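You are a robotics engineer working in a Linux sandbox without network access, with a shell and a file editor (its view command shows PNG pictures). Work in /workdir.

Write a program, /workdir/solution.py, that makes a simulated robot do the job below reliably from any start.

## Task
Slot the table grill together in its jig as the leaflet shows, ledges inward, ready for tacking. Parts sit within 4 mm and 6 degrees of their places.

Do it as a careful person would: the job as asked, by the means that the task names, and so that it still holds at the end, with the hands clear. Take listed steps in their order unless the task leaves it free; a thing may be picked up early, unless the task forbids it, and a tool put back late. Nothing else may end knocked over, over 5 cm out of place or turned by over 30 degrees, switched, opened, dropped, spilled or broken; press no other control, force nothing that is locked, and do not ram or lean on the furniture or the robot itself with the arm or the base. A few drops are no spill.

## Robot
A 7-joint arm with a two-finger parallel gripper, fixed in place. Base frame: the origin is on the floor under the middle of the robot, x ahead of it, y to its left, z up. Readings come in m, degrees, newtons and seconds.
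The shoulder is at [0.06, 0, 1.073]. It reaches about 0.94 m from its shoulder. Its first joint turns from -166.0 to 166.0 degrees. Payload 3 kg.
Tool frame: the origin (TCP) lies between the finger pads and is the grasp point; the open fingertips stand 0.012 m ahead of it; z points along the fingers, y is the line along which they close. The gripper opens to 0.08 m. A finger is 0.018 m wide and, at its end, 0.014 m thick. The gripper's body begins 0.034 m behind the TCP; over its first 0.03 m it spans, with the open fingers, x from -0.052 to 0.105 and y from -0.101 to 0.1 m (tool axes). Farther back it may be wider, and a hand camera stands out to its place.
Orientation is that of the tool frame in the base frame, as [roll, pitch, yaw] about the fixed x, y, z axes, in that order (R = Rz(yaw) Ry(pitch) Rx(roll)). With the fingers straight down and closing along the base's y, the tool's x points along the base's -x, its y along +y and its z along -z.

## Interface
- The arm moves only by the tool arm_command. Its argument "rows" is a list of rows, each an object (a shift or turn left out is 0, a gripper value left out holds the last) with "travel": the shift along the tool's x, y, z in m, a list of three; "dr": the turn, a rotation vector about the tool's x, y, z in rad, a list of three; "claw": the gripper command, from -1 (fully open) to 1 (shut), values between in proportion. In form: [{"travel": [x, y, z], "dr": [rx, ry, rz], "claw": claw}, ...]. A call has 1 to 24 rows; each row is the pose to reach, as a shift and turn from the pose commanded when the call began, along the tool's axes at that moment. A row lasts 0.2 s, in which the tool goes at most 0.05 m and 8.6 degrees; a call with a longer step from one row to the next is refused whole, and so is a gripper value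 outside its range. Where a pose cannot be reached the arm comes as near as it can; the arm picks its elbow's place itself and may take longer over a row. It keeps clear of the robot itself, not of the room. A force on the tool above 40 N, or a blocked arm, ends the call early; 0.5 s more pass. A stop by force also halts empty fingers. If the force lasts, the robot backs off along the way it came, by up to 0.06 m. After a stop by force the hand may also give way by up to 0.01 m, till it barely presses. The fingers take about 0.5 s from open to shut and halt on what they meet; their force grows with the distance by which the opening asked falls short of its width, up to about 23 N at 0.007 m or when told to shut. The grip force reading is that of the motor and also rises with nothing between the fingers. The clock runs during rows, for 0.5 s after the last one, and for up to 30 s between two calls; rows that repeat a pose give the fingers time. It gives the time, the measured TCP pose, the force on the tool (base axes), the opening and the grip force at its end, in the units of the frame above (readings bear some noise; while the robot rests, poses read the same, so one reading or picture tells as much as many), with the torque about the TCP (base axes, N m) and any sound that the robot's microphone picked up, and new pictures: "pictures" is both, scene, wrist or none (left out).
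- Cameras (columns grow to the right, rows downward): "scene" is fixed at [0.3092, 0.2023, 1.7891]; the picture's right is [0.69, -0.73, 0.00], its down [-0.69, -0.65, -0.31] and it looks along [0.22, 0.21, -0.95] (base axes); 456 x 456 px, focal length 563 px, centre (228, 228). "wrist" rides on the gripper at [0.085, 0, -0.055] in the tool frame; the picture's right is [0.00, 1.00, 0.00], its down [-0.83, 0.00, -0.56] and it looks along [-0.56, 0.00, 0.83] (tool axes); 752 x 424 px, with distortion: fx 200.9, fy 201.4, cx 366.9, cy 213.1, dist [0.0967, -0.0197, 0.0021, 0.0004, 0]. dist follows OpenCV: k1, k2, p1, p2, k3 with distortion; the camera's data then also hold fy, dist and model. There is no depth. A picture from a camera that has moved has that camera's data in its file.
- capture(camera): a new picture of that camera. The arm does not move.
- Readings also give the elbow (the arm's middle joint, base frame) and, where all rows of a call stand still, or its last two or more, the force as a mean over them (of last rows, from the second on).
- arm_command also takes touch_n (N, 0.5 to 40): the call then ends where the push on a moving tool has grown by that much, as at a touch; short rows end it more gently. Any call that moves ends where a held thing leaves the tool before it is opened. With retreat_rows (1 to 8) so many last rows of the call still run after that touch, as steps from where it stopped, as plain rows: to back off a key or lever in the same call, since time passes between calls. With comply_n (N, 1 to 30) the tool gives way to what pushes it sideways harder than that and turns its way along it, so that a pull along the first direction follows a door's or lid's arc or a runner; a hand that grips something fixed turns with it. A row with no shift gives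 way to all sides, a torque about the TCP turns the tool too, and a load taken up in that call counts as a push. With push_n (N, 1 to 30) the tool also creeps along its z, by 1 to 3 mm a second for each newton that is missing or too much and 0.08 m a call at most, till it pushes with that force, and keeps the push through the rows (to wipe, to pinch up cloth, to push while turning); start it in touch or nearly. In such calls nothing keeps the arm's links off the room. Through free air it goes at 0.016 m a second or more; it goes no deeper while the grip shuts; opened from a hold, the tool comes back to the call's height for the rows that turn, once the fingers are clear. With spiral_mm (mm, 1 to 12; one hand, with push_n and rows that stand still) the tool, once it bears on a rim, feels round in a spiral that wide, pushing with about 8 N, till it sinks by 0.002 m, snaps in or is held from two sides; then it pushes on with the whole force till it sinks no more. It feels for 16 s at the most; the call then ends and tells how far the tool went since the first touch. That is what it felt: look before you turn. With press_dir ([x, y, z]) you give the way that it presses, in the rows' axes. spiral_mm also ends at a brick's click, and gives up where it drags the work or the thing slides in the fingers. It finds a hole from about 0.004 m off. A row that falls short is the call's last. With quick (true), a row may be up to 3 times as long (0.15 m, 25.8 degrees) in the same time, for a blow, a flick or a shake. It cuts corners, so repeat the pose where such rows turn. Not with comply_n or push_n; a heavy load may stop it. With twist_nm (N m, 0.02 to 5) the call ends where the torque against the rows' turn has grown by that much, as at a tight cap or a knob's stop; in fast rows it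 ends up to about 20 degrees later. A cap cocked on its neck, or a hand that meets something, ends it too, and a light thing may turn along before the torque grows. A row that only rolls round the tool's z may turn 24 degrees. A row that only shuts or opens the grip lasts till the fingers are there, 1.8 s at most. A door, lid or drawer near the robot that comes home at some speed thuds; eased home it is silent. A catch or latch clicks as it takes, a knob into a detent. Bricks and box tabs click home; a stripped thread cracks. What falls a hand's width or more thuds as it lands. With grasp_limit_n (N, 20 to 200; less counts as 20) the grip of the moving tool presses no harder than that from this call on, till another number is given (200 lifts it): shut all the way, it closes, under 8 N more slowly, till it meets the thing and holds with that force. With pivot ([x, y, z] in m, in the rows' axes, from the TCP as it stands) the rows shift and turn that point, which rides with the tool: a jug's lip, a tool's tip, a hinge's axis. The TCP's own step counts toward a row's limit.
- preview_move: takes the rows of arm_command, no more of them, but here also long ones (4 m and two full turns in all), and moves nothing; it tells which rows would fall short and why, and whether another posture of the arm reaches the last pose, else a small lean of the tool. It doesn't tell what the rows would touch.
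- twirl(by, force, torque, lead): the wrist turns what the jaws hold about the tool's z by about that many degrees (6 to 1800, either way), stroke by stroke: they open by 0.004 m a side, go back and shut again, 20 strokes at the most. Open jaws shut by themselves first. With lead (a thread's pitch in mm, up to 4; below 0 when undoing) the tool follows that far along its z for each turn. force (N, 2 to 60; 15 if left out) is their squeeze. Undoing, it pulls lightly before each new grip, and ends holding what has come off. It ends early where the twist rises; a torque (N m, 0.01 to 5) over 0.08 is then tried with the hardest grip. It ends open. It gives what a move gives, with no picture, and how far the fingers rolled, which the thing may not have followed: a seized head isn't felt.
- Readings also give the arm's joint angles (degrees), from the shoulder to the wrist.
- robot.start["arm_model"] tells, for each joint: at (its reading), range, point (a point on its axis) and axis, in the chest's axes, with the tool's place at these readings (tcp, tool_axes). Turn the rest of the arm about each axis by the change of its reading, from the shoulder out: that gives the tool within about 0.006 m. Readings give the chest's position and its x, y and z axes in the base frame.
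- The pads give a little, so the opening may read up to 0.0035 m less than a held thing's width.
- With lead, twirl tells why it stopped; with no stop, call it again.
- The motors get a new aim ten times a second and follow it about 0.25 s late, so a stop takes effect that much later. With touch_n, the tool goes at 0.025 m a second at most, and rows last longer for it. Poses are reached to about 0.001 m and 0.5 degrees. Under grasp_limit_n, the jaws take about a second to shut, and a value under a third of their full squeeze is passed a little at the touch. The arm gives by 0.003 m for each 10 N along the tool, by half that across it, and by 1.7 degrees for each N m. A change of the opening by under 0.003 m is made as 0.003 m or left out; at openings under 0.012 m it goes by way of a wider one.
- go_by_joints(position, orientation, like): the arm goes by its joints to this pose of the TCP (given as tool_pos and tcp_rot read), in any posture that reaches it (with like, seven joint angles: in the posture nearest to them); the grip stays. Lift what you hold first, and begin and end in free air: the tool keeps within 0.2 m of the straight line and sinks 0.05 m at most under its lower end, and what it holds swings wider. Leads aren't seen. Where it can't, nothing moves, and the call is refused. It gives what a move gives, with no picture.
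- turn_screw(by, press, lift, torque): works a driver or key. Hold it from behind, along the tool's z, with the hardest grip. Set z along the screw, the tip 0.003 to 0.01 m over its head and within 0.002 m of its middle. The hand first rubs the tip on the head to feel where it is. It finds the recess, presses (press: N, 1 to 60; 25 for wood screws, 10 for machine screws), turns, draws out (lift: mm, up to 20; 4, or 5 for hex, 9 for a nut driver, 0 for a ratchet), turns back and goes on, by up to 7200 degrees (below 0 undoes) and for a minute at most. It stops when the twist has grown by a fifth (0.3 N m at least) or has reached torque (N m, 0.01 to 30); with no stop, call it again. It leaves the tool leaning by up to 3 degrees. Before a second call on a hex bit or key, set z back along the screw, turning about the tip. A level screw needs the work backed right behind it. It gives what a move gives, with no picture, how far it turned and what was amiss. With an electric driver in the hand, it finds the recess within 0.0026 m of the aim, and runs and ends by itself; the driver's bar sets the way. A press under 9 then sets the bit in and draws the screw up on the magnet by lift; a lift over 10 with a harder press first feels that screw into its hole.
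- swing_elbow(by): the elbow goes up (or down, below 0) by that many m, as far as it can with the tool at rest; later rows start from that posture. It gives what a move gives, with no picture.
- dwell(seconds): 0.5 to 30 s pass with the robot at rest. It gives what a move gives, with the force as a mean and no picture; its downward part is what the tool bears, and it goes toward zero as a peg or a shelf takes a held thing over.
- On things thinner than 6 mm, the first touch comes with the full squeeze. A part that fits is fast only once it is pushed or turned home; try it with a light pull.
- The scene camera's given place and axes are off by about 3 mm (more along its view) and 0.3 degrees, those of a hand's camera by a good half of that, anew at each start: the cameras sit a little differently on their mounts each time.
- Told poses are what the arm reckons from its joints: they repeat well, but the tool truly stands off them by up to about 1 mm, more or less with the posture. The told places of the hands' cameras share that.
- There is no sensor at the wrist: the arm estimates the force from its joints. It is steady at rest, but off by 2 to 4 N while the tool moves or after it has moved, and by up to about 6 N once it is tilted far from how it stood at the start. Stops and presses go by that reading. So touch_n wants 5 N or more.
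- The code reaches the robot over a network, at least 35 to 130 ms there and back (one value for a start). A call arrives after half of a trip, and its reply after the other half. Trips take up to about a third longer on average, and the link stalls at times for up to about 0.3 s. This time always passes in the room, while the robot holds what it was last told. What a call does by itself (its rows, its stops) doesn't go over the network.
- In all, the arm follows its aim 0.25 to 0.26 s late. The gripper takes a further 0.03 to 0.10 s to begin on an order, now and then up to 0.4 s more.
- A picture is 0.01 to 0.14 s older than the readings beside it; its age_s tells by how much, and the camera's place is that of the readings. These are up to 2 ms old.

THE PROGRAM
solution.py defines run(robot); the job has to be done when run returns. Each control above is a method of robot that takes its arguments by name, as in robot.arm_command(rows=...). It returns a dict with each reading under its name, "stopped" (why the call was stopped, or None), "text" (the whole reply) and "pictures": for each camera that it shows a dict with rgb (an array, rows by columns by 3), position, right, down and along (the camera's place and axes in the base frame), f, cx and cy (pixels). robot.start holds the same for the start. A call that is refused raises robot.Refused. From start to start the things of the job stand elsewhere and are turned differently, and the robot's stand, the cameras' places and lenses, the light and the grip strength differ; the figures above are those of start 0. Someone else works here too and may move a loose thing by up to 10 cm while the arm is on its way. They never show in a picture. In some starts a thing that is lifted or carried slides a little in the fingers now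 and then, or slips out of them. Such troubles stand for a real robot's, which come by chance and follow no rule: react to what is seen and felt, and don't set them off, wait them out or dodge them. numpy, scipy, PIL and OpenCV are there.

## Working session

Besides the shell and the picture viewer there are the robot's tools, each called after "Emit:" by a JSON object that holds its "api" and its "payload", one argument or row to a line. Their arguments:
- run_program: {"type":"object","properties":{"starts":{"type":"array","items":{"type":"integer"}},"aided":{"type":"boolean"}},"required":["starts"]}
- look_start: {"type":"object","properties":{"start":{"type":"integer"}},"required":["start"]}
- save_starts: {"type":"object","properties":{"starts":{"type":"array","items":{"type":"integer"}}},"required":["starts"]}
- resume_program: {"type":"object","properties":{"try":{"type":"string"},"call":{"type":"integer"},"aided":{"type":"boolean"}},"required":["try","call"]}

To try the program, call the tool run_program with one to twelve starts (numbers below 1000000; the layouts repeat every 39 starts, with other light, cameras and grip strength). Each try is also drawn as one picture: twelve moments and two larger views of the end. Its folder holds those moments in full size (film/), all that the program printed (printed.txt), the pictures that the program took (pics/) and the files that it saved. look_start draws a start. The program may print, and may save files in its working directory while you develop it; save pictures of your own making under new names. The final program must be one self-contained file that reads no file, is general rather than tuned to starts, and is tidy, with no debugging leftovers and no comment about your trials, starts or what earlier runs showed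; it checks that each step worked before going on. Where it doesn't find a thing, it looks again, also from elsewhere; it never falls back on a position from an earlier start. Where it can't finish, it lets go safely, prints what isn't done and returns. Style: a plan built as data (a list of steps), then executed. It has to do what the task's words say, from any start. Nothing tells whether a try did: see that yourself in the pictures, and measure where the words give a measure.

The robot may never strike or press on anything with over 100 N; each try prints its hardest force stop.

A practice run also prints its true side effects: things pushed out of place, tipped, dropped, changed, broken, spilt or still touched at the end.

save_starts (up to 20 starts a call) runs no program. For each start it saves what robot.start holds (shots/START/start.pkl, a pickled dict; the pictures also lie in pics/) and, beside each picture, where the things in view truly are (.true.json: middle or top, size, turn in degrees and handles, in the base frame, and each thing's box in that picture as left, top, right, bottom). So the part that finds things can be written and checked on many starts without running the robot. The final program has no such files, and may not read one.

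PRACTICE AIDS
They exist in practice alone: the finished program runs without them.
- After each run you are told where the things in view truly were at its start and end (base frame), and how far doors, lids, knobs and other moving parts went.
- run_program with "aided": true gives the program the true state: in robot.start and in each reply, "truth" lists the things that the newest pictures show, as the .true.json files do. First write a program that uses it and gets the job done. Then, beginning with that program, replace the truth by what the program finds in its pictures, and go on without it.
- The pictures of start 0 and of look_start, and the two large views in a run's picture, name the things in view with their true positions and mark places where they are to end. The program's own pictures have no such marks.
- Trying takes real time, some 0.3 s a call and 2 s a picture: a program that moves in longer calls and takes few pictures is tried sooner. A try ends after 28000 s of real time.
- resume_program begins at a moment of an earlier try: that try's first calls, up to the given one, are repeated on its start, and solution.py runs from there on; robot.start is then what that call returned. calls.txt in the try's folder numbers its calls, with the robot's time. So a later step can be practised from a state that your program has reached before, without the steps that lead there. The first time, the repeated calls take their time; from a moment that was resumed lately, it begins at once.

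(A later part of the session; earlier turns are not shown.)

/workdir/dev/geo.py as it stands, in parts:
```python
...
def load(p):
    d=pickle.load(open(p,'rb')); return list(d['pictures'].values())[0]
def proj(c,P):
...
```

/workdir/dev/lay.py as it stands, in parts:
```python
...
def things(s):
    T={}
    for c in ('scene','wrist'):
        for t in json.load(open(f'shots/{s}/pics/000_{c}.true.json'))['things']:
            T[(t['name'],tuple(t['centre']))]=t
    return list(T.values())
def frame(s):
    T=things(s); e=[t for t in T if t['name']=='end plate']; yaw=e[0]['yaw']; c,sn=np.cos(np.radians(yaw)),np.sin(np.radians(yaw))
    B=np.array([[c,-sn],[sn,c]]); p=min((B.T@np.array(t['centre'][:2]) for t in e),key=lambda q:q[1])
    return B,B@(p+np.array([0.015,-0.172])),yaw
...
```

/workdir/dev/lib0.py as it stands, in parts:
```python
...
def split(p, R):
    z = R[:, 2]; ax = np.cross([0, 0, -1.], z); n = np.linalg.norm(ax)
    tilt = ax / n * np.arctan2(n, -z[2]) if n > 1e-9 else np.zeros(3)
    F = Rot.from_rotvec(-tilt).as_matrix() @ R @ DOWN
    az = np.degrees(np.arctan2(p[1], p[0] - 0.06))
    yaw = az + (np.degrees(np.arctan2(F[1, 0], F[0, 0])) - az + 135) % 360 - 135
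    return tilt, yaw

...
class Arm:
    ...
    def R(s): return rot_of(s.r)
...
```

View /workdir/start0/pics/000_scene.png

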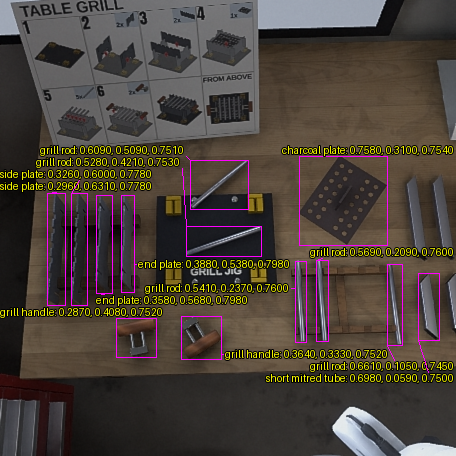

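View /workdir/start0/pics/000_wrist.png

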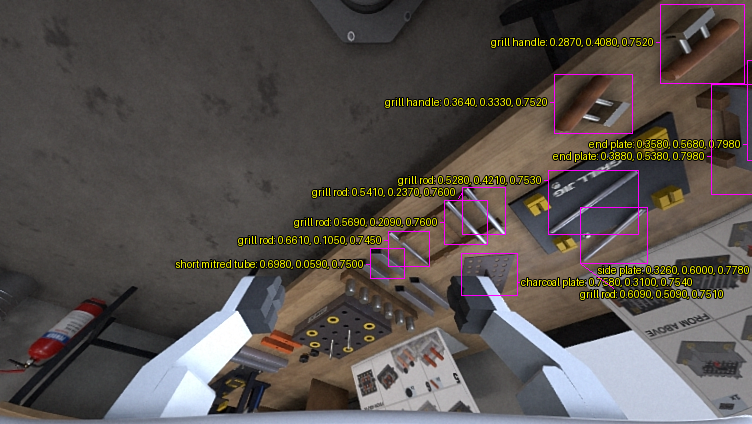

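```bash
cd /workdir; cat dev/m3.py dev/m4.py; cat runs/008_start0/printed.txt | cut -c1-200 | head -150
```

```text
from ba import *
E0=dict(e0=0.92,e1=-1.7,e2=4.5,e3=-0.14,e4=-0.05,e5=0.12)
def mirror(h): return h+[(-x,z) for x,z in h[::-1]]
def endp(P):
    su,sw,sc,sd=P['su'],P['sw'],P['sc'],P['sd']; H=105
    half=[(P['a1'],P['ah']),(P['a0'],0),(78-P['fc'],0),(78,P['fc']),(78,H),(su+sw+sc,H),(su+sw,H-P['scz']),(su+sw,H-sd),(su-sw,H-sd),(su-sw,H-P['scz']),(su-sw-sc,H),(P['nw']+P['nc'],H),(P['nw'],H-P['nc']),(P['nw'],H-P['nd'])]
    s=Shape().prism(mirror(half),(0,2),-1.5,1.5)
    return s.box((-P['lw'],P['lw']),(1.5,13.5),(P['lz']-3,P['lz']))
def side(P):
    H=65; su,sw,sc=P['tu'],P['tw'],P['tc']; w,c,d=P['rw'],P['rc'],P['rd']
    half=[(su-sw-sc,0),(su-sw,P['tcz']),(su-sw,P['td']),(su+sw,P['td']),(su+sw,P['tcz']),(su+sw+sc,0),(100-P['oc'],0),(100,P['oc']),(100,H)]
    for x in (2*P['pitch'],P['pitch']): half+=[(x+w+c,H),(x+w,H-P['rcz']),(x+w,H-d),(x-w,H-d),(x-w,H-P['rcz']),(x-w-c,H)]
    half+=[(w+c,H),(w,H-P['rcz']),(w,H-d)]
    return Shape().prism(mirror(half),(0,2),-1.5,1.5)
def T(u,v,z,yaw=0,lean=0): return pose(Rz(45)@np.array([u,v,z])*MM,Rz(45+yaw)@Rot.from_euler('x',lean,degrees=True).as_matrix())
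def build(P,v):
    e,s=endp(P),side(P)
    rack=Shape()
    for k in (1,-1):
        ys=[P['r0'],P['v0']-1.8,P['v0']+1.8,P['v1']-1.8,P['v1']+1.8,P['v2']-1.8,P['v2']+1.8,P['v3']-1.8,P['v3']+1.8,P['r1']]
        for i in range(0,10,2): rack.box(sorted((k*P['ru0'],k*P['ru1'])),(ys[i],ys[i+1]),(0,P['rh']))
    return [(m,T(P[f'u{i}'],P[f'v{i}'],P['z'],0,P[f'l{i}']),1) for i,m in enumerate((e,e,s,s))]+[(rack,T(655,0,740),1)]
build.byview=False
P=dict(E0,su=60,sw=2,sc=2,scz=3,sd=35,a1=31,ah=28,a0=47,fc=2,nw=15.5,nc=1.5,nd=10,lw=40,lz=38,tu=80,tw=2,tc=2,tcz=3,td=30,oc=3,rw=5.5,rc=1.5,rcz=1.5,rd=9,pitch=28,z=746,r0=85,r1=252,ru0=50,ru1=68,rh=20,
  u0=655,u1=655,u2=655,u3=655,v0=100,v1=143,v2=194,v3=237,l0=0,l1=0,l2=0,l3=0)
views=[loadview(f'runs/006_start0/p{i}.pkl') for i in range(4)]+[loadview(f'runs/005_start0/{n}.pkl') for n in ('e0','e1','e2','s0','s1')]+[loadview(f'runs/004_start0/{n}.pkl') for n in ('plates','plates2','jig_low')]
if __name__=='__main__':
    sig={k:2 for k in P if k not in EYE}
    P=ba(views,build,P,{k:8 for k in ('lz','lw','rh','r0','r1','ru0','ru1')},reach=(8,8,6,4,3),step=4)
    P=ba(views,build,P,sig,reach=(3,3,2,2,1.5,1.5),draw=[1,3,4,7],step=3)
from ba import *
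from m3 import E0
def handle(P):
    s=Shape(); a,g,c=P['sa'],P['sg'],P['sc']; H=P['sh']
    s.prism([(-a,0),(-g-c,0),(-g,P['scz']),(-g,P['sd']),(g,P['sd']),(g,P['scz']),(g+c,0),(a,0),(a,H),(-a,H)],(0,2),-P['sw'],P['sw'])
    s.roll((P['wx'],-P['wl'],P['wz']),(P['wx'],P['wl'],P['wz']),P['wr'])
    for k in (1,-1): s.roll((a,k*P['ty'],P['tz']),(P['wx']-P['wr'],k*P['ty'],P['tz']),P['tr'],ends=False)
    return s
def T(x,y,z,yaw): return pose(np.array([x,y,z])*MM,Rz(yaw))
def build(P,v):
    h=handle(P); o=pose((-0.024,0,0))
    return [(h,T(P['x0'],P['y0'],740,P['a0'])@o,1),(h,T(P['x1'],P['y1'],740,P['a1'])@o,1)]
build.byview=False
P=dict(E0,sa=6.5,sg=1.9,sc=1.5,scz=2,sd=16,sh=24,sw=15,wx=43.5,wl=35,wz=11,wr=11,ty=9,tz=11,tr=2.5,x0=287,y0=408,a0=55,x1=364,y1=333,a1=-104)
views=[loadview(f'runs/006_start0/h{i}.pkl') for i in range(5)]+[loadview(f'runs/005_start0/{n}.pkl') for n in ('e0','e1','j3')]+[loadview(f'runs/004_start0/{n}.pkl') for n in ('handle',)]
sig={k:2 for k in P if k not in EYE}
P=ba(views,build,P,sig,reach=(8,6,6,4,3),step=3)
P=ba(views,build,P,sig,reach=(3,3,2,2,1.5,1.5),draw=[2,3,4,5],step=3)
a=cv2.imread('v/a.png')
def char(P):
    s=Shape().box((-P['a'],P['a']),(-P['b'],P['b']),(0,3)).box((-P['ta'],P['ta']),(-P['tb'],P['tb']),(3,P['th']))
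    for i in range(-3,4):
        for y in (-P['y1'],-P['y0'],P['y0'],P['y1']): s.ring((i*P['px'],y,3),[0,1],P['hr'])
    return s
def build(P,v): return [(char(P),T(P['x'],P['y'],740,P['yaw']),1)]
build.byview=False
P=dict(E0,a=76.5,b=56.5,ta=20,tb=2,th=28,y0=22,y1=42,px=20,hr=4,x=758,y=310,yaw=8)
views=[loadview(f'runs/006_start0/{n}.pkl') for n in ('c0','c1','r0','r1')]+[loadview(f'runs/005_start0/{n}.pkl') for n in ('c0','c1','j2')]
sig={k:2 for k in P if k not in EYE}
P=ba(views,build,P,sig,reach=(6,6,4,3),step=3)
P=ba(views,build,P,sig,reach=(3,3,2,2,1.5,1.5),draw=[0,1],step=3)
cv2.imwrite('v/a.png',cv2.resize(np.vstack([a,cv2.imread('v/a.png')]),None,fx=0.8,fy=0.8,interpolation=cv2.INTER_AREA))
move t 2.3 err [-0.2  0.2 -0.3] [-0.14 -0.28 -0.  ] None [-0.9, -0.7, -0.3] 0.0196 0.1 []
move t 3.9 err [ 0.6 -0.   0. ] [-0.   -0.28 -0.1 ] None [-1.2, -0.3, 0.4] 0.0196 0.0 []
move t 7.0 err [0.3 0.3 7.5] [-0.07 -0.21 -0.1 ] stopped in row 12: the force on the tool changed by as much as was asked; the commanded pose now lies on the row's line, as far along as the tool got [
[0.45 0.22 0.75] t: 7.0
tool_pos: [0.4494, 0.2228, 0.7525]
tcp_rot: [-179.8, 0.1, -135.1]
wrist_force: [0.6, -0.8, -0.3]
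wrist_torque: [0.25, -0.12, -0.23]
finger_gap: 0.0196
grasp_force: 0.0
joint angles: [24.4, 25.7, 3.6, 144.1, -9.6, 10.2, -7.9]
elbow: [0.2499, 0.0919, 1.322]
joints allow a turn about the tool's z of: [180.0, -240.0]
chest position: [-0.0002, -0.0002, 1.0728]
chest axes: [[1.0, 0.0, 0.0], [0.0, 1.0, 0.0], [0.0, 0.0, 1.0]]
stopped in row 12: the force on the tool changed by as much as was asked; the commanded pose now lies on the row's line, as far along as the tool got
grip t 8.0 err [0. 0. 0.] [0. 0. 0.] None [0.7, -0.9, 0.1] 0.0196 0.1 []
[0.45 0.22 0.75]
== rodA
move t 16.3 err [-1.1  0.  -0.4] [-0.09  0.27  0.  ] None [-0.1, -1.0, 0.2] 0.0296 0.0 []
grip t 17.5 err [0. 0. 0.] [0. 0. 0.] None [-0.5, -1.2, -0.1] 0.0092 22.6 []
move t 19.1 err [-0.7 -0.7 -0.5] [-0.09  0.27  0.  ] None [-1.3, -1.1, -1.7] 0.0092 23.1 []
move t 25.8 err [-0.5  0.2 -0.2] [-0.07 -0.07  0.2 ] None [0.4, -1.4, 0.3] 0.0 15.5 []
move t 27.8 err [ 0.9 -0.2  8.6] [-0.14 -0.    0.1 ] stopped in row 6: the force on the tool changed by as much as was asked; the commanded pose now lies on the row's line, as far along as the tool go
grip t 29.0 err [0. 0. 0.] [0. 0. 0.] None [-1.2, -0.8, -0.2] 0.02 0.0 []
move t 30.4 err [-0.6  0.3  0.2] [ 0.07 -0.07  0.  ] None [-0.5, -0.9, -1.0] 0.02 0.0 []
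== rodB
move t 39.4 err [0.  0.3 1.3] [ 0.09 -0.21 -0.3 ] None [0.1, -1.2, 1.2] 0.03 0.3 []
grip t 40.6 err [0. 0. 0.] [0. 0. 0.] None [1.5, -1.7, 1.6] 0.009 23.1 []
move t 42.2 err [-0.4  0.3  1. ] [-0.01 -0.2  -0.3 ] None [-0.6, 0.0, -1.9] 0.009 23.3 []
move t 49.4 err [-0.9  0.1  0.2] [0.14 0.14 0.1 ] None [-1.4, -1.0, -1.4] 0.009 23.0 []
move t 51.3 err [-0.7  0.5  1.9] [ 0.07  0.21 -0.  ] None [-1.3, -1.6, 4.6] 0.009 22.4 []
grip t 53.2 err [0. 0. 0.] [0. 0. 0.] None [0.2, -1.5, 0.2] 0.02 0.2 []
move t 54.8 err [-1.   0.4 -0.5] [ 0.07  0.21 -0.  ] None [-0.6, -0.9, -1.2] 0.02 0.1 []
== end1
move t 63.7 err [0.2 0.6 0.6] [ 0.21 -0.07  0.1 ] None [-0.2, -0.2, 0.2] 0.014 0.0 []
grip t 64.9 err [0. 0. 0.] [0. 0. 0.] None [0.5, -0.3, 0.3] 0.0028 22.9 []
move t 66.4 err [-0.   0.   0.2] [ 0.21 -0.07  0.1 ] None [0.3, -0.7, -3.9] 0.0028 22.8 []
move t 71.1 err [-0.2  0.1  0.5] [ 0.21 -0.07 -0.2 ] None [0.1, -0.5, -3.6] 0.0028 23.3 []
move t 73.1 err [0.6 0.1 0.7] [ 0.21 -0.07 -0.2 ] None [1.6, -0.8, -2.6] 0.003 22.8 []
grip t 74.3 err [0. 0. 0.] [0. 0. 0.] None [1.0, -0.4, -0.8] 0.014 0.1 []
move t 75.9 err [-0.5 -0.4  0. ] [ 0.21 -0.07 -0.2 ] None [-0.9, -1.1, -1.9] 0.014 0.1 []
== end2
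move t 82.3 err [0.3 0.6 0.1] [ 0.21 -0.07 -0.2 ] None [0.2, -0.8, -0.4] 0.014 0.1 []
grip t 83.5 err [0. 0. 0.] [0. 0. 0.] None [0.4, -0.8, -0.6] 0.003 23.4 []
move t 85.1 err [0.1 0.4 0.4] [ 0.14 -0.   -0.2 ] None [-1.3, -1.0, -4.3] 0.0028 23.4 []
move t 94.0 err [-0.3  0.3  1. ] [ 0.21 -0.07  0.  ] None [0.3, -1.5, -2.7] 0.0028 22.8 []
move t 96.0 err [-0.   0.4  0.5] [ 0.07 -0.07  0.  ] None [-0.6, -0.4, -4.2] 0.0028 23.1 []
grip t 97.0 err [0. 0. 0.] [0. 0. 0.] None [-0.5, -0.3, -1.3] 0.014 0.0 []
move t 98.6 err [ 0.1 -0.   0.7] [ 0.07 -0.07  0.  ] None [1.2, -0.3, -1.2] 0.014 0.1 []
== side1
move t 109.0 err [0.8 0.6 1.2] [ 0.28 -0.    0.  ] None [0.4, -1.3, 0.0] 0.014 0.0 []
grip t 110.2 err [0. 0. 0.] [0. 0. 0.] None [0.5, -1.2, 0.1] 0.0028 22.6 []
move t 111.6 err [0.7 0.4 0.8] [0.21 0.07 0.  ] None [-0.5, -0.9, -3.0] 0.0028 23.3 []
move t 117.6 err [-0.   0.1  1.3] [-0.   -0.28  0.  ] None [0.5, -1.7, -4.1] 0.0028 23.0 []
move t 121.1 err [ 0.1  0.7 31.3] [ 0.07 -0.21  0.  ] stopped in row 14: the force on the tool changed by as much as was asked; the commanded pose now lies on the row's line, as far along as the tool 
grip t 122.3 err [0. 0. 0.] [0. 0. 0.] None [-0.1, -0.6, -0.9] 0.014 0.0 []
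move t 123.1 err [ 0.2 -0.8 -0.4] [-0.14 -0.   -0.  ] None [0.0, -0.4, -0.8] 0.014 0.0 []
== side2
move t 130.7 err [-0.2 -0.6  1.1] [ 0.    0.14 -0.1 ] None [0.3, -2.0, 0.9] 0.014 0.0 []
grip t 131.9 err [0. 0. 0.] [0. 0. 0.] None [-0.6, -2.8, 1.1] 0.0028 22.8 []
move t 133.2 err [ 0.2 -0.7 -0.2] [-0.07  0.21 -0.1 ] None [-0.2, -1.9, -3.3] 0.0028 23.3 []
move t 138.9 err [-0.6 -0.4  0. ] [ 0.14 -0.   -0.1 ] None [-0.5, -1.8, -3.6] 0.0028 22.9 []
move t 142.3 err [ 0.1 -0.5 31. ] [ 0.14 -0.   -0.1 ] stopped in row 14: the force on the tool changed by as much as was asked; the commanded pose now lies on the row's line, as far along as the tool 
grip t 143.5 err [0. 0. 0.] [0. 0. 0.] None [0.4, -0.6, -1.1] 0.014 0.0 []
move t 144.4 err [-1.   0.5  0.2] [0. 0. 0.] None [-0.1, -0.7, -0.1] 0.014 0.1 []
== char
move t 152.9 err [-1.1 -0.4 -0.6] [-0.04  0.3   0.1 ] None [-0.5, -0.1, -0.1] 0.0198 0.1 []
grip t 154.2 err [0. 0. 0.] [0. 0. 0.] None [0.1, 0.4, -0.1] 0.004 23.1 []
move t 155.8 err [-0.9  0.  -1.4] [-0.04  0.3   0.1 ] None [0.0, -1.2, -3.0] 0.004 22.9 []
move t 162.6 err [-0.1 -0.1 -0.3] [ 0.07  0.35 -0.1 ] None [-0.6, -0.4, -3.4] 0.004 23.2 []
move t 164.5 err [ 0.2  0.3 59.3] [ 0.07  0.07 -0.2 ] stopped in row 6: the force on the tool changed by as much as was asked; the commanded pose now lies on the row's line, as far along as the tool g
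grip t 165.7 err [0. 0. 0.] [0. 0. 0.] None [0.8, 0.0, -1.0] 0.014 0.0 []
move t 166.7 err [0.2 0.  7.4] [ 0.07 -0.21 -0.  ] None [-1.2, -3.8, 14.5] 0.0148 2.8 []
== rod1
move t 174.1 err [0.8 1.6 0.3] [0.07 0.07 0.3 ] None [0.1, -0.9, 1.1] 0.0198 0.1 []
grip t 175.3 err [0. 0. 0.] [0. 0. 0.] None [0.1, -0.5, 0.9] 0.009 23.0 []
move t 176.9 err [0.8 1.2 0.3] [0.07 0.07 0.3 ] None [0.2, -1.1, -2.0] 0.009 23.2 []
move t 181.4 err [ 3.1  2.7 20.1] [ 0.57 -0.57 -0.  ] stopped in row 3: the force on the tool passed its limit at 41 N (the readings are from after the stop); the commanded pose is now the measured on
move t 182.7 err [ 2.9  2.6 40.2] [ 0.07 -0.07  0.  ] stopped in row 3: the force on the tool changed by as much as was asked; the commanded pose now lies on the row's line, as far along as the tool g
grip t 184.2 err [0. 0. 0.] [0. 0. 0.] None [0.4, -0.3, -1.7] 0.0152 0.0 ['stops so far: 1, the hardest at 41 N']
move t 185.2 err [0.2 0.1 0.4] [ 0.07 -0.07  0.  ] None [1.6, 0.7, 0.6] 0.0152 0.1 ['stops so far: 1, the hardest at 41 N']
== rod2
move t 191.0 err [0.1 0.4 0.2] [ 0.07 -0.07  0.1 ] None [0.4, -1.2, 0.4] 0.02 0.2 ['stops so far: 1, the hardest at 41 N']
grip t 192.2 err [0. 0. 0.] [0. 0. 0.] None [0.4, -1.0, 0.3] 0.009 22.8 ['stops so far: 1, the hardest at 41 N']
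move t 193.7 err [ 0.5 -0.3  0. ] [0.07 0.07 0.1 ] None [0.3, -0.6, -2.0] 0.009 23.6 ['stops so far: 1, the hardest at 41 N']
move t 198.3 err [ 0.9  0.2 20.2] [ 0.07 -0.07  0.1 ] stopped in row 3: the force on the tool passed its limit at 40 N (the readings are from after the stop); the commanded pose is now the measured on
move t 199.7 err [ 0.8 -0.2 40.2] [-0.07  0.07  0.  ] stopped in row 3: the force on the tool changed by as much as was asked; the commanded pose now lies on the row's line, as far along as the tool g
grip t 200.7 err [0. 0. 0.] [0. 0. 0.] None [0.5, -1.2, 0.4] 0.0152 0.0 ['stops so far: 2, the hardest at 41 N']
move t 201.5 err [0.2 0.6 0.5] [0. 0. 0.] None [-0.1, -1.4, -0.1] 0.0152 0.0 ['stops so far: 2, the hardest at 41 N']
== rod3
move t 207.7 err [-1.4  0.1 -0.5] [0.  0.  0.1] None [0.9, -0.5, -0.3] 0.02 0.0 ['stops so far: 2, the hardest at 41 N']
grip t 208.9 err [0. 0. 0.] [0. 0. 0.] None [1.0, -0.4, 0.4] 0.009 23.3 ['stops so far: 2, the hardest at 41 N']
move t 210.4 err [-0.7  0.3 -0.6] [-0. -0.  0.] None [-0.8, -0.2, -1.6] 0.009 22.9 ['stops so far: 2, the hardest at 41 N']
move t 215.2 err [ 0.   0.1 20.3] [0.  0.  0.1] stopped in row 3: the force on the tool passed its limit at 40 N (the readings are from after the stop); the commanded pose is now the measured one [1.4
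move t 216.5 err [-0.3  0.  40.3] [0. 0. 0.] stopped in row 3: the force on the tool changed by as much as was asked; the commanded pose now lies on the row's line, as far along as the tool got [-0.1,
grip t 217.7 err [0. 0. 0.] [0. 0. 0.] None [1.1, -1.1, 0.5] 0.0152 0.0 ['stops so far: 3, the hardest at 41 N']
move t 218.5 err [0.  0.1 0.4] [0. 0. 0.] None [1.1, -1.2, 0.4] 0.0152 0.0 ['stops so far: 3, the hardest at 41 N']
== rod4
move t 224.5 err [ 0.  -0.3  0. ] [-0.  -0.   0.1] None [0.2, -1.1, 0.3] 0.02 0.1 ['stops so far: 3, the hardest at 41 N']
grip t 225.8 err [0. 0. 0.] [0. 0. 0.] None [0.1, -1.4, 0.1] 0.009 23.0 ['stops so far: 3, the hardest at 41 N']
move t 227.3 err [ 0.1 -0.1  0.1] [-0.  -0.   0.1] None [-0.1, -0.6, -1.5] 0.009 23.4 ['stops so far: 3, the hardest at 41 N']
move t 232.3 err [1.2 1.7 7.8] [ 0.35 -0.35  0.1 ] None [-1.1, -2.3, 13.8] 0.0092 23.0 ['stops so far: 3, the hardest at 41 N']
move t 233.7 err [ 1.5  1.9 22.3] [0.14 0.   0.1 ] stopped in row 4: the force on the tool passed its limit at 40 N (the readings are from after the stop); the commanded pose is now the measured one [
grip t 234.9 err [0. 0. 0.] [0. 0. 0.] None [0.1, -0.3, -0.2] 0.0152 0.0 ['stops so far: 4, the hardest at 41 N']
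move t 235.9 err [ 0.  -0.1 -0.3] [0. 0. 0.] None [0.9, 0.3, -1.2] 0.0152 0.0 ['stops so far: 4, the hardest at 41 N']
== rod5
move t 243.1 err [-0.5 -0.7  0. ] [-0.07  0.21 -0.  ] None [0.0, -0.9, 0.3] 0.0202 0.0 ['stops so far: 4, the hardest at 41 N']
grip t 244.3 err [0. 0. 0.] [0. 0. 0.] None [-0.2, -1.0, 0.4] 0.009 23.2 ['stops so far: 4, the hardest at 41 N']
move t 245.8 err [-0.8 -0.8 -0.1] [-0.07  0.21 -0.  ] None [-0.1, -1.2, -1.0] 0.009 23.4 ['stops so far: 4, the hardest at 41 N']
move t 250.7 err [1.  0.6 6.8] [ 0.14 -0.14  0.  ] None [-0.4, -1.9, 11.6] 0.0092 23.4 ['stops so far: 4, the hardest at 41 N']
move t 252.0 err [ 0.7 -0.2 23.6] [ 0.21 -0.07  0.  ] stopped in row 3: the force on the tool changed by as much as was asked; the commanded pose now lies on the row's line, as far along as the tool g
grip t 253.2 err [0. 0. 0.] [0. 0. 0.] None [1.1, -1.4, 0.6] 0.0152 0.0 ['stops so far: 4, the hardest at 41 N']
move t 254.2 err [-1.1  0.1  0. ] [-0.35  0.35  0.  ] None [-0.1, 0.1, -0.5] 0.0152 0.0 ['stops so far: 4, the hardest at 41 N']
== h1
move t 260.2 err [-1.4 -0.7  0.8] [-0.49  0.35 -0.4 ] None [0.0, -2.1, 0.0] 0.0402 0.0 ['stops so far: 4, the hardest at 41 N']
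grip t 261.5 err [0. 0. 0.] [0. 0. 0.] None [0.0, -1.8, -0.2] 0.025 23.3 ['stops so far: 4, the hardest at 41 N']
move t 263.1 err [-1.1 -0.3  1.3] [-0.49  0.34  0.1 ] None [0.1, -1.9, -1.7] 0.025 22.4 ['stops so far: 4, the hardest at 41 N']
move t 268.6 err [-1.6 -0.   0.2] [-0.14  0.28 -0.3 ] None [0.5, -1.6, -0.5] 0.025 23.1 ['stops so far: 4, the hardest at 41 N']
move t 270.9 err [-0.   0.5  4.7] [ 0.07 -0.07 -0.2 ] None [0.6, -1.5, 6.5] 0.0252 22.8 ['stops so far: 4, the hardest at 41 N']
grip t 272.5 err [0. 0. 0.] [0. 0. 0.] None [0.4, -1.4, -0.7] 0.0362 0.1 ['stops so far: 4, the hardest at 41 N']
move t 273.9 err [-1.2 -0.6 -5.3] [-0.35  0.35  0.  ] None [-0.7, 0.3, -0.7] 0.0362 0.0 ['stops so far: 4, the hardest at 41 N']
== h2
move t 282.6 err [ 0.9 -0.3  0.7] [-0.17 -0.27  0.3 ] None [-0.4, -1.0, -0.4] 0.0402 0.1 ['stops so far: 4, the hardest at 41 N']
grip t 283.9 err [0. 0. 0.] [0. 0. 0.] None [-0.1, -1.3, -0.6] 0.025 23.1 ['stops so far: 4, the hardest at 41 N']
move t 285.3 err [ 1.3 -1.1  0.1] [-0.07 -0.29  0.2 ] stopped in row 4: the held thing left the tool; the commanded pose is now the measured one [0.3, -1.5, -0.4] 0.0 16.7 ['stops so far: 4, the harde
move t 297.3 err [-0.2  0.1 -0.1] [-0.    0.14  0.2 ] None [0.5, -0.6, -0.1] 0.0 16.9 ['stops so far: 4, the hardest at 41 N']
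move t 300.1 err [0.1 1.6 4.9] [0.07 0.07 0.2 ] stopped in row 8: the force on the tool changed by as much as was asked; the commanded pose now lies on the row's line, as far along as the tool got [-0
grip t 301.3 err [0. 0. 0.] [0. 0. 0.] None [0.6, -1.0, 1.5] 0.036 0.0 ['stops so far: 4, the hardest at 41 N']
move t 302.7 err [-0.3 -1.4 -0.4] [-0.07  0.07  0.  ] None [-0.2, -1.1, 0.1] 0.036 0.0 ['stops so far: 4, the hardest at 41 N']
move t 305.9 err [ 0.  -1.2 -0.5] [-0.21 -0.35 -0.  ] None [0.4, -1.9, -1.4] 0.036 0.0 ['stops so far: 4, the hardest at 41 N']
```

```bash
cd /workdir; cat > dev/sheet.py <<'E'
import sys; sys.path.insert(0,'dev')
import numpy as np,cv2,pickle
from geo import proj
from lay import *
def J_of(s):
    B,J,yaw=frame(s); return B,J+B@np.array([0.005,0.006]),yaw
if __name__=='__main__':
    ims=[]
    for s in map(int,sys.argv[1:]):
        d=pickle.load(open(f'shots/{s}/start.pkl','rb')); c=d['pictures']['scene']; B,J,yaw=J_of(s)
        U,V=np.meshgrid(np.arange(0.24,-0.28,-0.002),np.arange(0.38,-0.52,-0.002),indexing='ij')
        P=np.dstack([J[0]+B[0,0]*U+B[0,1]*V,J[1]+B[1,0]*U+B[1,1]*V,0*U+0.745]); uv=proj(c,P).astype(np.float32)
        im=cv2.remap(np.ascontiguousarray(c['rgb'][:,:,::-1]),uv[...,0],uv[...,1],cv2.INTER_CUBIC); im=cv2.convertScaleAbs(im,alpha=110/np.median(im[im>0]))
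        cv2.putText(im,str(s),(5,20),0,0.7,(0,255,0),2); ims.append(im)
    while len(ims)%4: ims.append(ims[0]*0)
    cv2.imwrite('v/a.png',np.vstack([np.hstack(ims[i:i+4]) for i in range(0,len(ims),4)]))
E
python dev/sheet.py $(seq 0 19); cp v/a.png v/b.png;  python dev/sheet.py $(seq 20 38)
```

```text
(no output)
```

View /workdir/v/b.png

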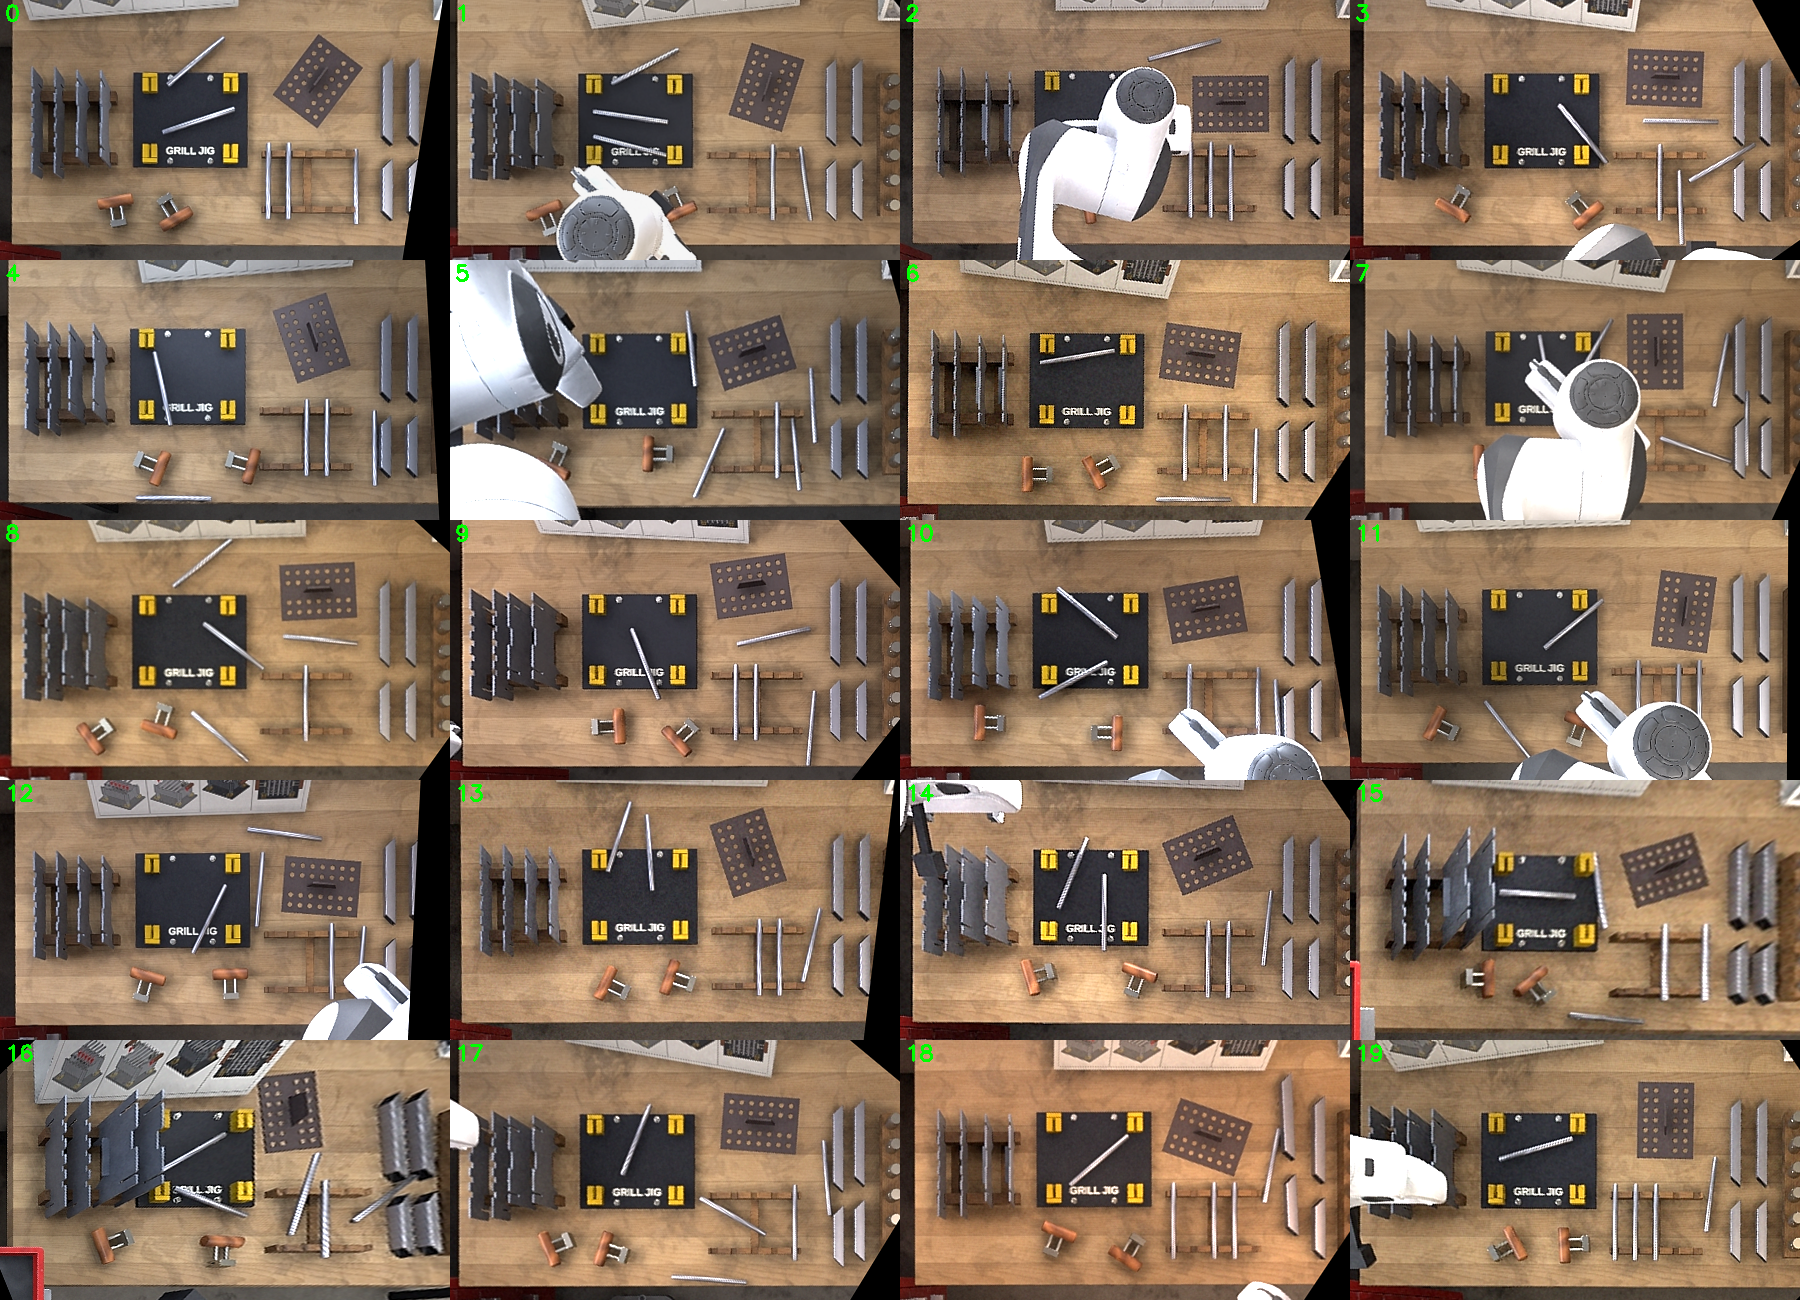

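View /workdir/v/a.png

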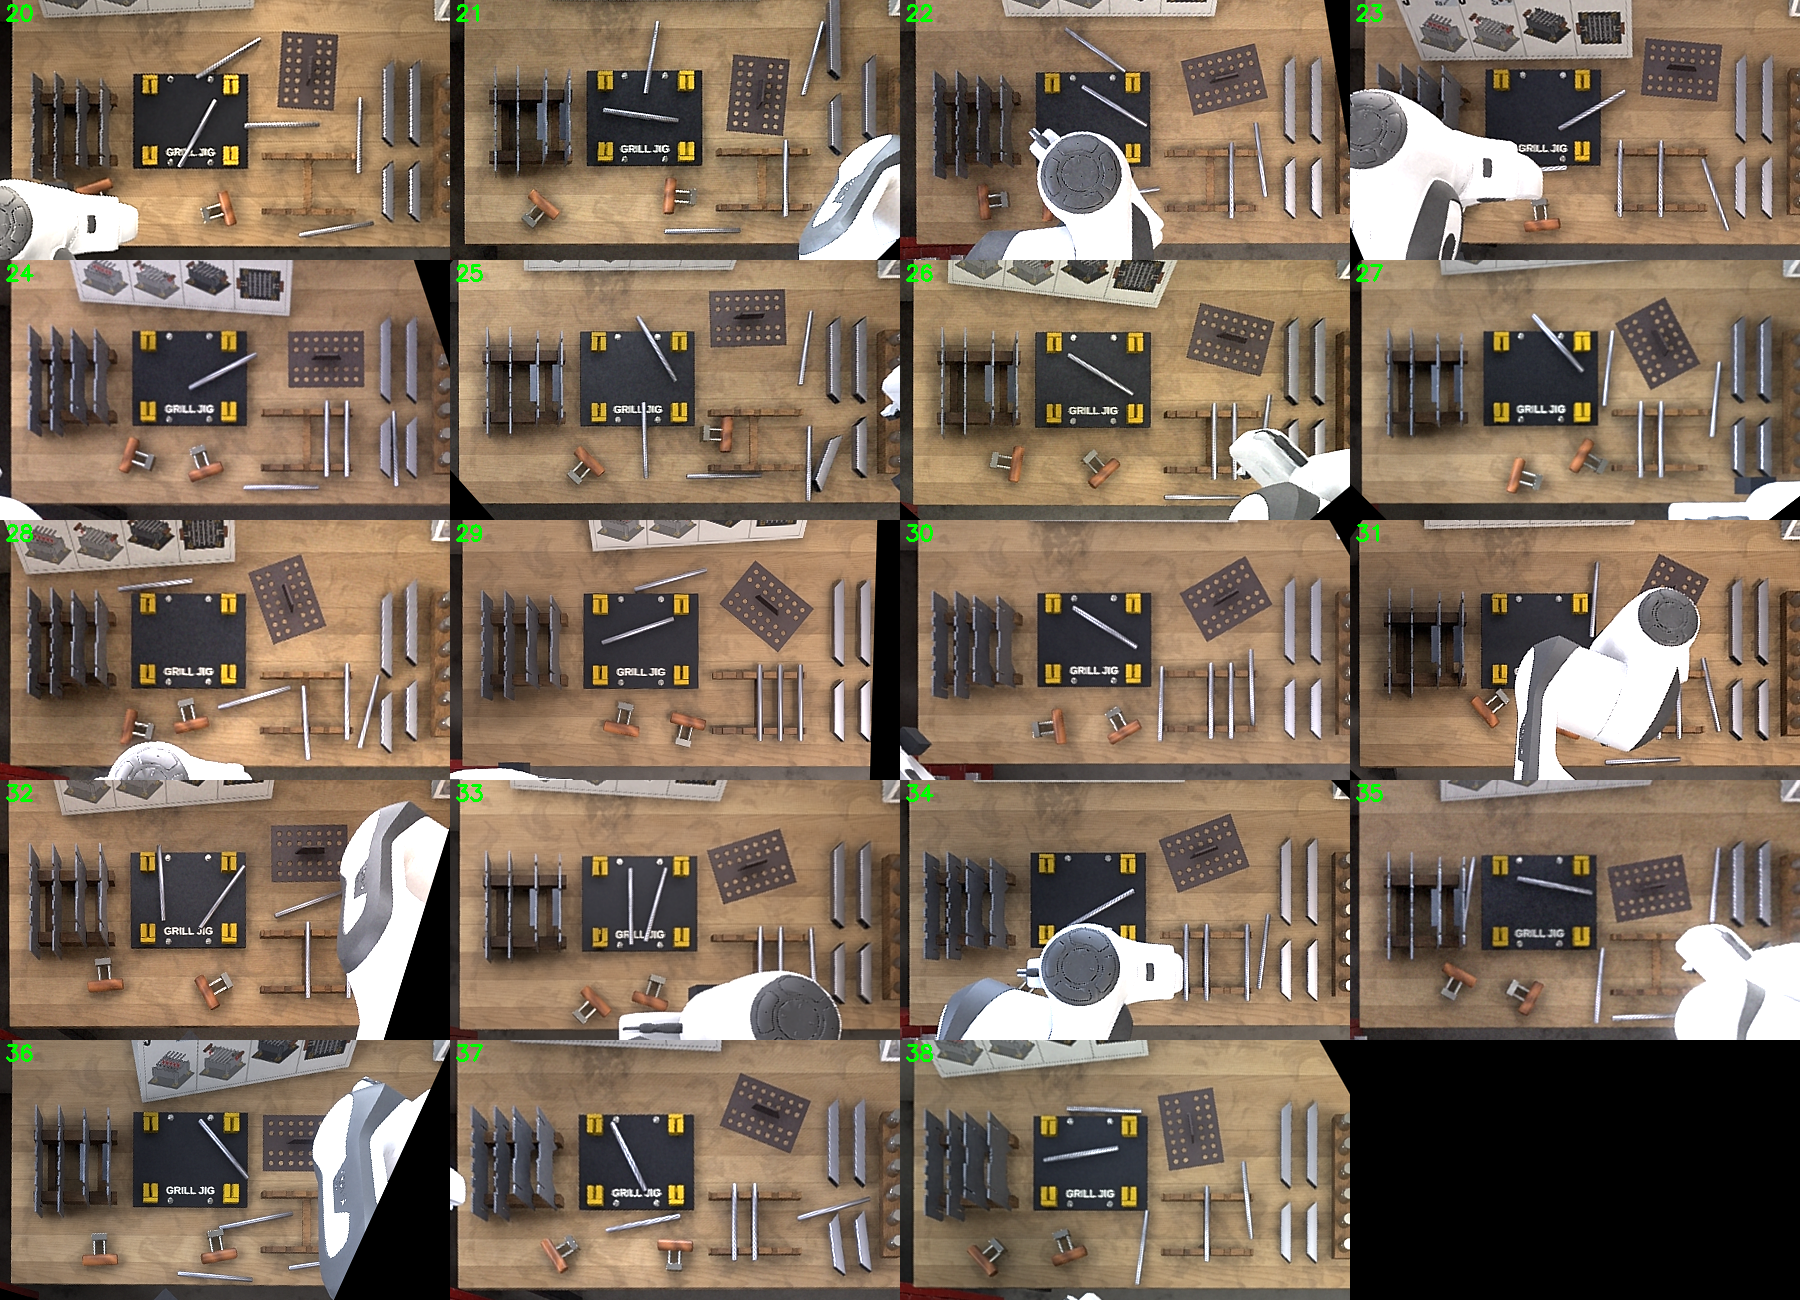

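```bash
cd /workdir; cat > /tmp/a.py <<'E'
import sys; sys.path.insert(0,'dev')
import pickle,numpy as np
from sheet import *
np.set_printoptions(suppress=True,precision=3,linewidth=170)
d=pickle.load(open('shots/0/start.pkl','rb')); print(d.keys()); print(d['arm_model'])
for s in range(39):
    d=pickle.load(open(f'shots/{s}/start.pkl','rb')); B,J,yaw=J_of(s); q=B.T@(J-[0.06,0])
    T=things(s); z=[t['centre'][2] for t in T if t['name']=='end plate'][0]
    far=[(t['name'][6:9] if t['name'][0]=='g' else 'cha',round(float(np.hypot(t['centre'][0]-0.06,t['centre'][1])),2)) for t in T if t['name'] in('grill rod','charcoal plate','grill handle') and not 0.33<np.hypot(t['centre'][0]-0.06,t['centre'][1])<0.77]
    print(s,yaw,q,'az',round(np.degrees(np.arctan2(q[1],q[0]))),z,d['chest position'][2],far)
E
python /tmp/a.py
```

```text
dict_keys(['stopped', 'text', 't', 'tool_pos', 'tcp_rot', 'wrist_force', 'wrist_torque', 'finger_gap', 'grasp_force', 'joint angles', 'elbow', 'chest position', 'chest axes', 'pictures', 'arm_model'])
{'at': [4.27, -38.33, -4.11, 156.96, -2.94, 61.29, 2.46], 'range': [[-164.0, 164.0], [-99.0, 99.0], [-164.0, 164.0], [6.0, 174.0], [-164.0, 164.0], [-33.0, 179.0], [-209.0, 119.0]], 'point': [[0.06, 0.0, 0.0], [0.06, 0.0, 0.0], [-0.1354, -0.0146, 0.2479], [-0.0706, -0.0157, 0.2989], [0.3057, -0.0038, 0.187], [0.3057, -0.0038, 0.187], [0.3936, -0.0001, 0.08]], 'axis': [[0.0, 0.0, 1.0], [-0.0745, 0.9972, 0.0], [-0.6185, -0.0462, 0.7845], [-0.0182, 0.9988, 0.0445], [0.8766, 0.0374, -0.4798], [-0.0429, 0.9991, -0.0005], [0.0006, -0.0005, -1.0]], 'slides': [False, False, False, False, False, False, False], 'tcp': [0.3937, -0.0002, -0.02], 'tool_axes': [[-1.0, 0.0, -0.0006], [0.0, 1.0, -0.0005], [0.0006, -0.0005, -1.0]]}
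0 45.0 [ 0.632 -0.018] az -2 0.798 1.0728 []
1 45.0 [0.632 0.032] az 3 0.798 1.0728 []
2 0.0 [ 0.515 -0.11 ] az -12 0.798 1.0729 [('han', 0.33)]
3 0.0 [ 0.515 -0.11 ] az -12 0.798 1.0728 []
4 45.0 [ 0.533 -0.018] az -2 0.798 1.0731 [('rod', 0.29)]
5 45.0 [0.533 0.082] az 9 0.798 1.073 []
6 45.0 [0.683 0.033] az 3 0.798 1.0731 []
7 45.0 [0.632 0.032] az 3 0.798 1.073 []
8 0.0 [ 0.665 -0.11 ] az -9 0.798 1.0732 [('cha', 0.85), ('rod', 0.83)]
9 45.0 [ 0.632 -0.018] az -2 0.798 1.0729 [('cha', 0.78)]
10 45.0 [0.632 0.032] az 3 0.798 1.073 []
11 45.0 [0.583 0.032] az 3 0.798 1.0728 []
12 45.0 [0.583 0.032] az 3 0.798 1.073 []
13 0.0 [ 0.665 -0.06 ] az -5 0.798 1.0732 [('cha', 0.8), ('rod', 0.78)]
14 0.0 [ 0.465 -0.16 ] az -19 0.798 1.0732 [('han', 0.31)]
15 45.0 [0.683 0.082] az 7 0.798 1.0729 [('cha', 0.77)]
16 45.0 [0.482 0.083] az 10 0.798 1.073 [('han', 0.3)]
17 0.0 [ 0.465 -0.16 ] az -19 0.798 1.0731 [('han', 0.3), ('han', 0.31)]
18 45.0 [0.632 0.032] az 3 0.798 1.0727 []
19 0.0 [ 0.565 -0.16 ] az -16 0.798 1.0729 []
20 0.0 [ 0.565 -0.16 ] az -16 0.798 1.073 [('cha', 0.78)]
21 0.0 [ 0.515 -0.11 ] az -12 0.798 1.073 [('rod', 0.77)]
22 45.0 [0.683 0.082] az 7 0.798 1.0729 [('cha', 0.78), ('rod', 0.82)]
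23 0.0 [ 0.515 -0.11 ] az -12 0.798 1.0729 []
24 45.0 [0.582 0.082] az 8 0.798 1.0728 []
25 45.0 [0.582 0.183] az 17 0.798 1.0729 []
26 45.0 [0.632 0.032] az 3 0.798 1.073 []
27 0.0 [ 0.565 -0.11 ] az -11 0.798 1.0731 []
28 0.0 [ 0.615 -0.11 ] az -10 0.798 1.0731 []
29 0.0 [ 0.665 -0.11 ] az -9 0.798 1.0729 [('cha', 0.82), ('rod', 0.81)]
30 45.0 [ 0.632 -0.018] az -2 0.798 1.0729 []
31 0.0 [ 0.515 -0.16 ] az -17 0.798 1.0729 []
32 45.0 [0.482 0.083] az 10 0.798 1.0731 [('han', 0.31)]
33 0.0 [ 0.565 -0.11 ] az -11 0.798 1.073 []
34 0.0 [ 0.565 -0.11 ] az -11 0.798 1.073 []
35 45.0 [0.583 0.032] az 3 0.798 1.0731 []
36 45.0 [0.482 0.032] az 4 0.798 1.073 [('han', 0.31), ('rod', 0.25)]
37 0.0 [ 0.565 -0.16 ] az -16 0.798 1.073 [('cha', 0.79)]
38 45.0 [ 0.683 -0.018] az -2 0.798 1.0729 [('cha', 0.78), ('rod', 0.79)]
```

```bash
cd /workdir; cat > /tmp/a.py <<'E'
import sys; sys.path.insert(0,'dev')
import pickle,numpy as np
from scipy.spatial.transform import Rotation as Rot
np.set_printoptions(suppress=True,precision=3,linewidth=200)
for s in range(0,39,2):
    d=pickle.load(open(f'shots/{s}/start.pkl','rb')); c=d['pictures']['wrist']; R=Rot.from_euler('xyz',d['tcp_rot'],degrees=True).as_matrix(); sc=d['pictures']['scene']
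    print(s,R.T@(np.array(c['position'])-d['tool_pos'])*1000,R.T@c['along'],c['rgb'].shape[:2],round(c['f']),round(c['cx']),round(c['cy']),np.array(c['dist'][:2]),d['tool_pos'],sc['rgb'].shape[:2],round(sc['f']),'dist' in sc)
print(c.keys(), c['position'],c['along'])
E
python /tmp/a.py
python - <<'E'
import pickle,cv2,numpy as np
ims=[]
for n in 'end1_a side1_b char_a rod1_a h1_a h2_a'.split():
    d=pickle.load(open(f'/workdir/runs/008_start0/{n}.pkl','rb')); ims.append(d['pictures']['wrist']['rgb'][:,:,::-1])
cv2.imwrite('/workdir/v/a.png',np.vstack([np.hstack(ims[i:i+2]) for i in (0,2,4)]))
E
```

```text
0 [ 84.6   0.5 -55.2] [-0.563 -0.001  0.827] (424, 752) 201 367 213 [ 0.097 -0.02 ] [0.3937, -0.0004, 1.0529] (456, 456) 563 False
2 [ 84.4  -0.3 -55.5] [-0.563 -0.     0.826] (424, 752) 201 367 213 [ 0.097 -0.02 ] [0.4505, -0.1306, 1.0333] (456, 456) 626 False
4 [ 86.      0.153 -55.5  ] [-0.563  0.002  0.826] (424, 752) 201 367 213 [ 0.097 -0.02 ] [0.1378, 0.5372, 1.0671] (456, 456) 518 False
6 [ 85.6  -0.2 -55.3] [-0.561  0.     0.828] (424, 752) 201 367 213 [ 0.097 -0.02 ] [0.3886, 0.1326, 1.0897] (456, 456) 505 False
8 [ 85.5   0.3 -55.2] [-0.562  0.001  0.827] (424, 752) 201 367 213 [ 0.097 -0.02 ] [0.4507, 0.1795, 0.9976] (456, 456) 470 False
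10 [ 84.5  -0.3 -55.3] [-0.562  0.001  0.827] (424, 752) 201 367 213 [ 0.097 -0.02 ] [0.4601, 0.1529, 1.0232] (456, 456) 509 False
12 [ 84.5   0.4 -55.3] [-0.563 -0.001  0.827] (424, 752) 201 367 213 [ 0.097 -0.02 ] [0.4819, 0.0572, 1.0388] (456, 456) 539 False
14 [ 85.4  -0.2 -55.4] [-0.562 -0.     0.827] (424, 752) 201 367 213 [ 0.097 -0.02 ] [0.5408, -0.065, 1.0685] (456, 456) 438 False
16 [ 84.701  -0.449 -55.399] [-0.562 -0.     0.827] (424, 752) 201 367 213 [ 0.097 -0.02 ] [0.307, 0.4396, 1.0459] (456, 456) 436 False
18 [ 85.6  -0.2 -55.1] [-0.563  0.001  0.826] (424, 752) 201 367 213 [ 0.097 -0.02 ] [0.4394, 0.0579, 0.9935] (456, 456) 495 False
20 [ 84.7   0.3 -54.8] [-0.561  0.001  0.828] (424, 752) 201 367 213 [ 0.097 -0.02 ] [0.4229, 0.0051, 1.0621] (456, 456) 379 False
22 [ 84.4   0.  -55.1] [-0.561 -0.002  0.828] (424, 752) 201 367 213 [ 0.097 -0.02 ] [0.3729, 0.3908, 1.0801] (456, 456) 496 False
24 [ 85.5   0.3 -55.3] [-0.563  0.001  0.827] (424, 752) 201 367 213 [ 0.097 -0.02 ] [0.0506, 0.5575, 1.0323] (456, 456) 626 False
26 [ 84.897   1.    -55.252] [-0.563  0.001  0.827] (424, 752) 201 367 213 [ 0.097 -0.02 ] [0.4445, 0.166, 1.0365] (456, 456) 494 False
28 [ 84.5     0.347 -55.4  ] [-0.562  0.001  0.827] (424, 752) 201 367 213 [ 0.097 -0.02 ] [0.3572, -0.1164, 1.0619] (456, 456) 443 False
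30 [ 85.7     0.247 -55.5  ] [-0.563  0.001  0.826] (424, 752) 201 367 213 [ 0.097 -0.02 ] [0.1899, 0.4244, 1.0238] (456, 456) 456 False
32 [ 85.395  -0.804 -55.103] [-0.562  0.002  0.827] (424, 752) 201 367 213 [ 0.097 -0.02 ] [0.4776, 0.087, 1.0066] (456, 456) 564 False
34 [ 85.301   0.648 -55.299] [-0.562  0.     0.827] (424, 752) 201 367 213 [ 0.097 -0.02 ] [0.4677, -0.1818, 1.0402] (456, 456) 427 False
36 [ 84.5   0.2 -55.2] [-0.563 -0.002  0.827] (424, 752) 201 367 213 [ 0.097 -0.02 ] [0.468, 0.1288, 1.0285] (456, 456) 580 False
38 [ 84.4  -0.3 -55.5] [-0.562 -0.002  0.827] (424, 752) 201 367 213 [ 0.097 -0.02 ] [0.3967, 0.105, 1.0903] (456, 456) 410 False
dict_keys(['position', 'right', 'down', 'along', 'f', 'cx', 'cy', 'fy', 'dist', 'model', 'age_s', 'rgb']) [0.312 0.105 1.146] [ 0.562 -0.002 -0.827]
```

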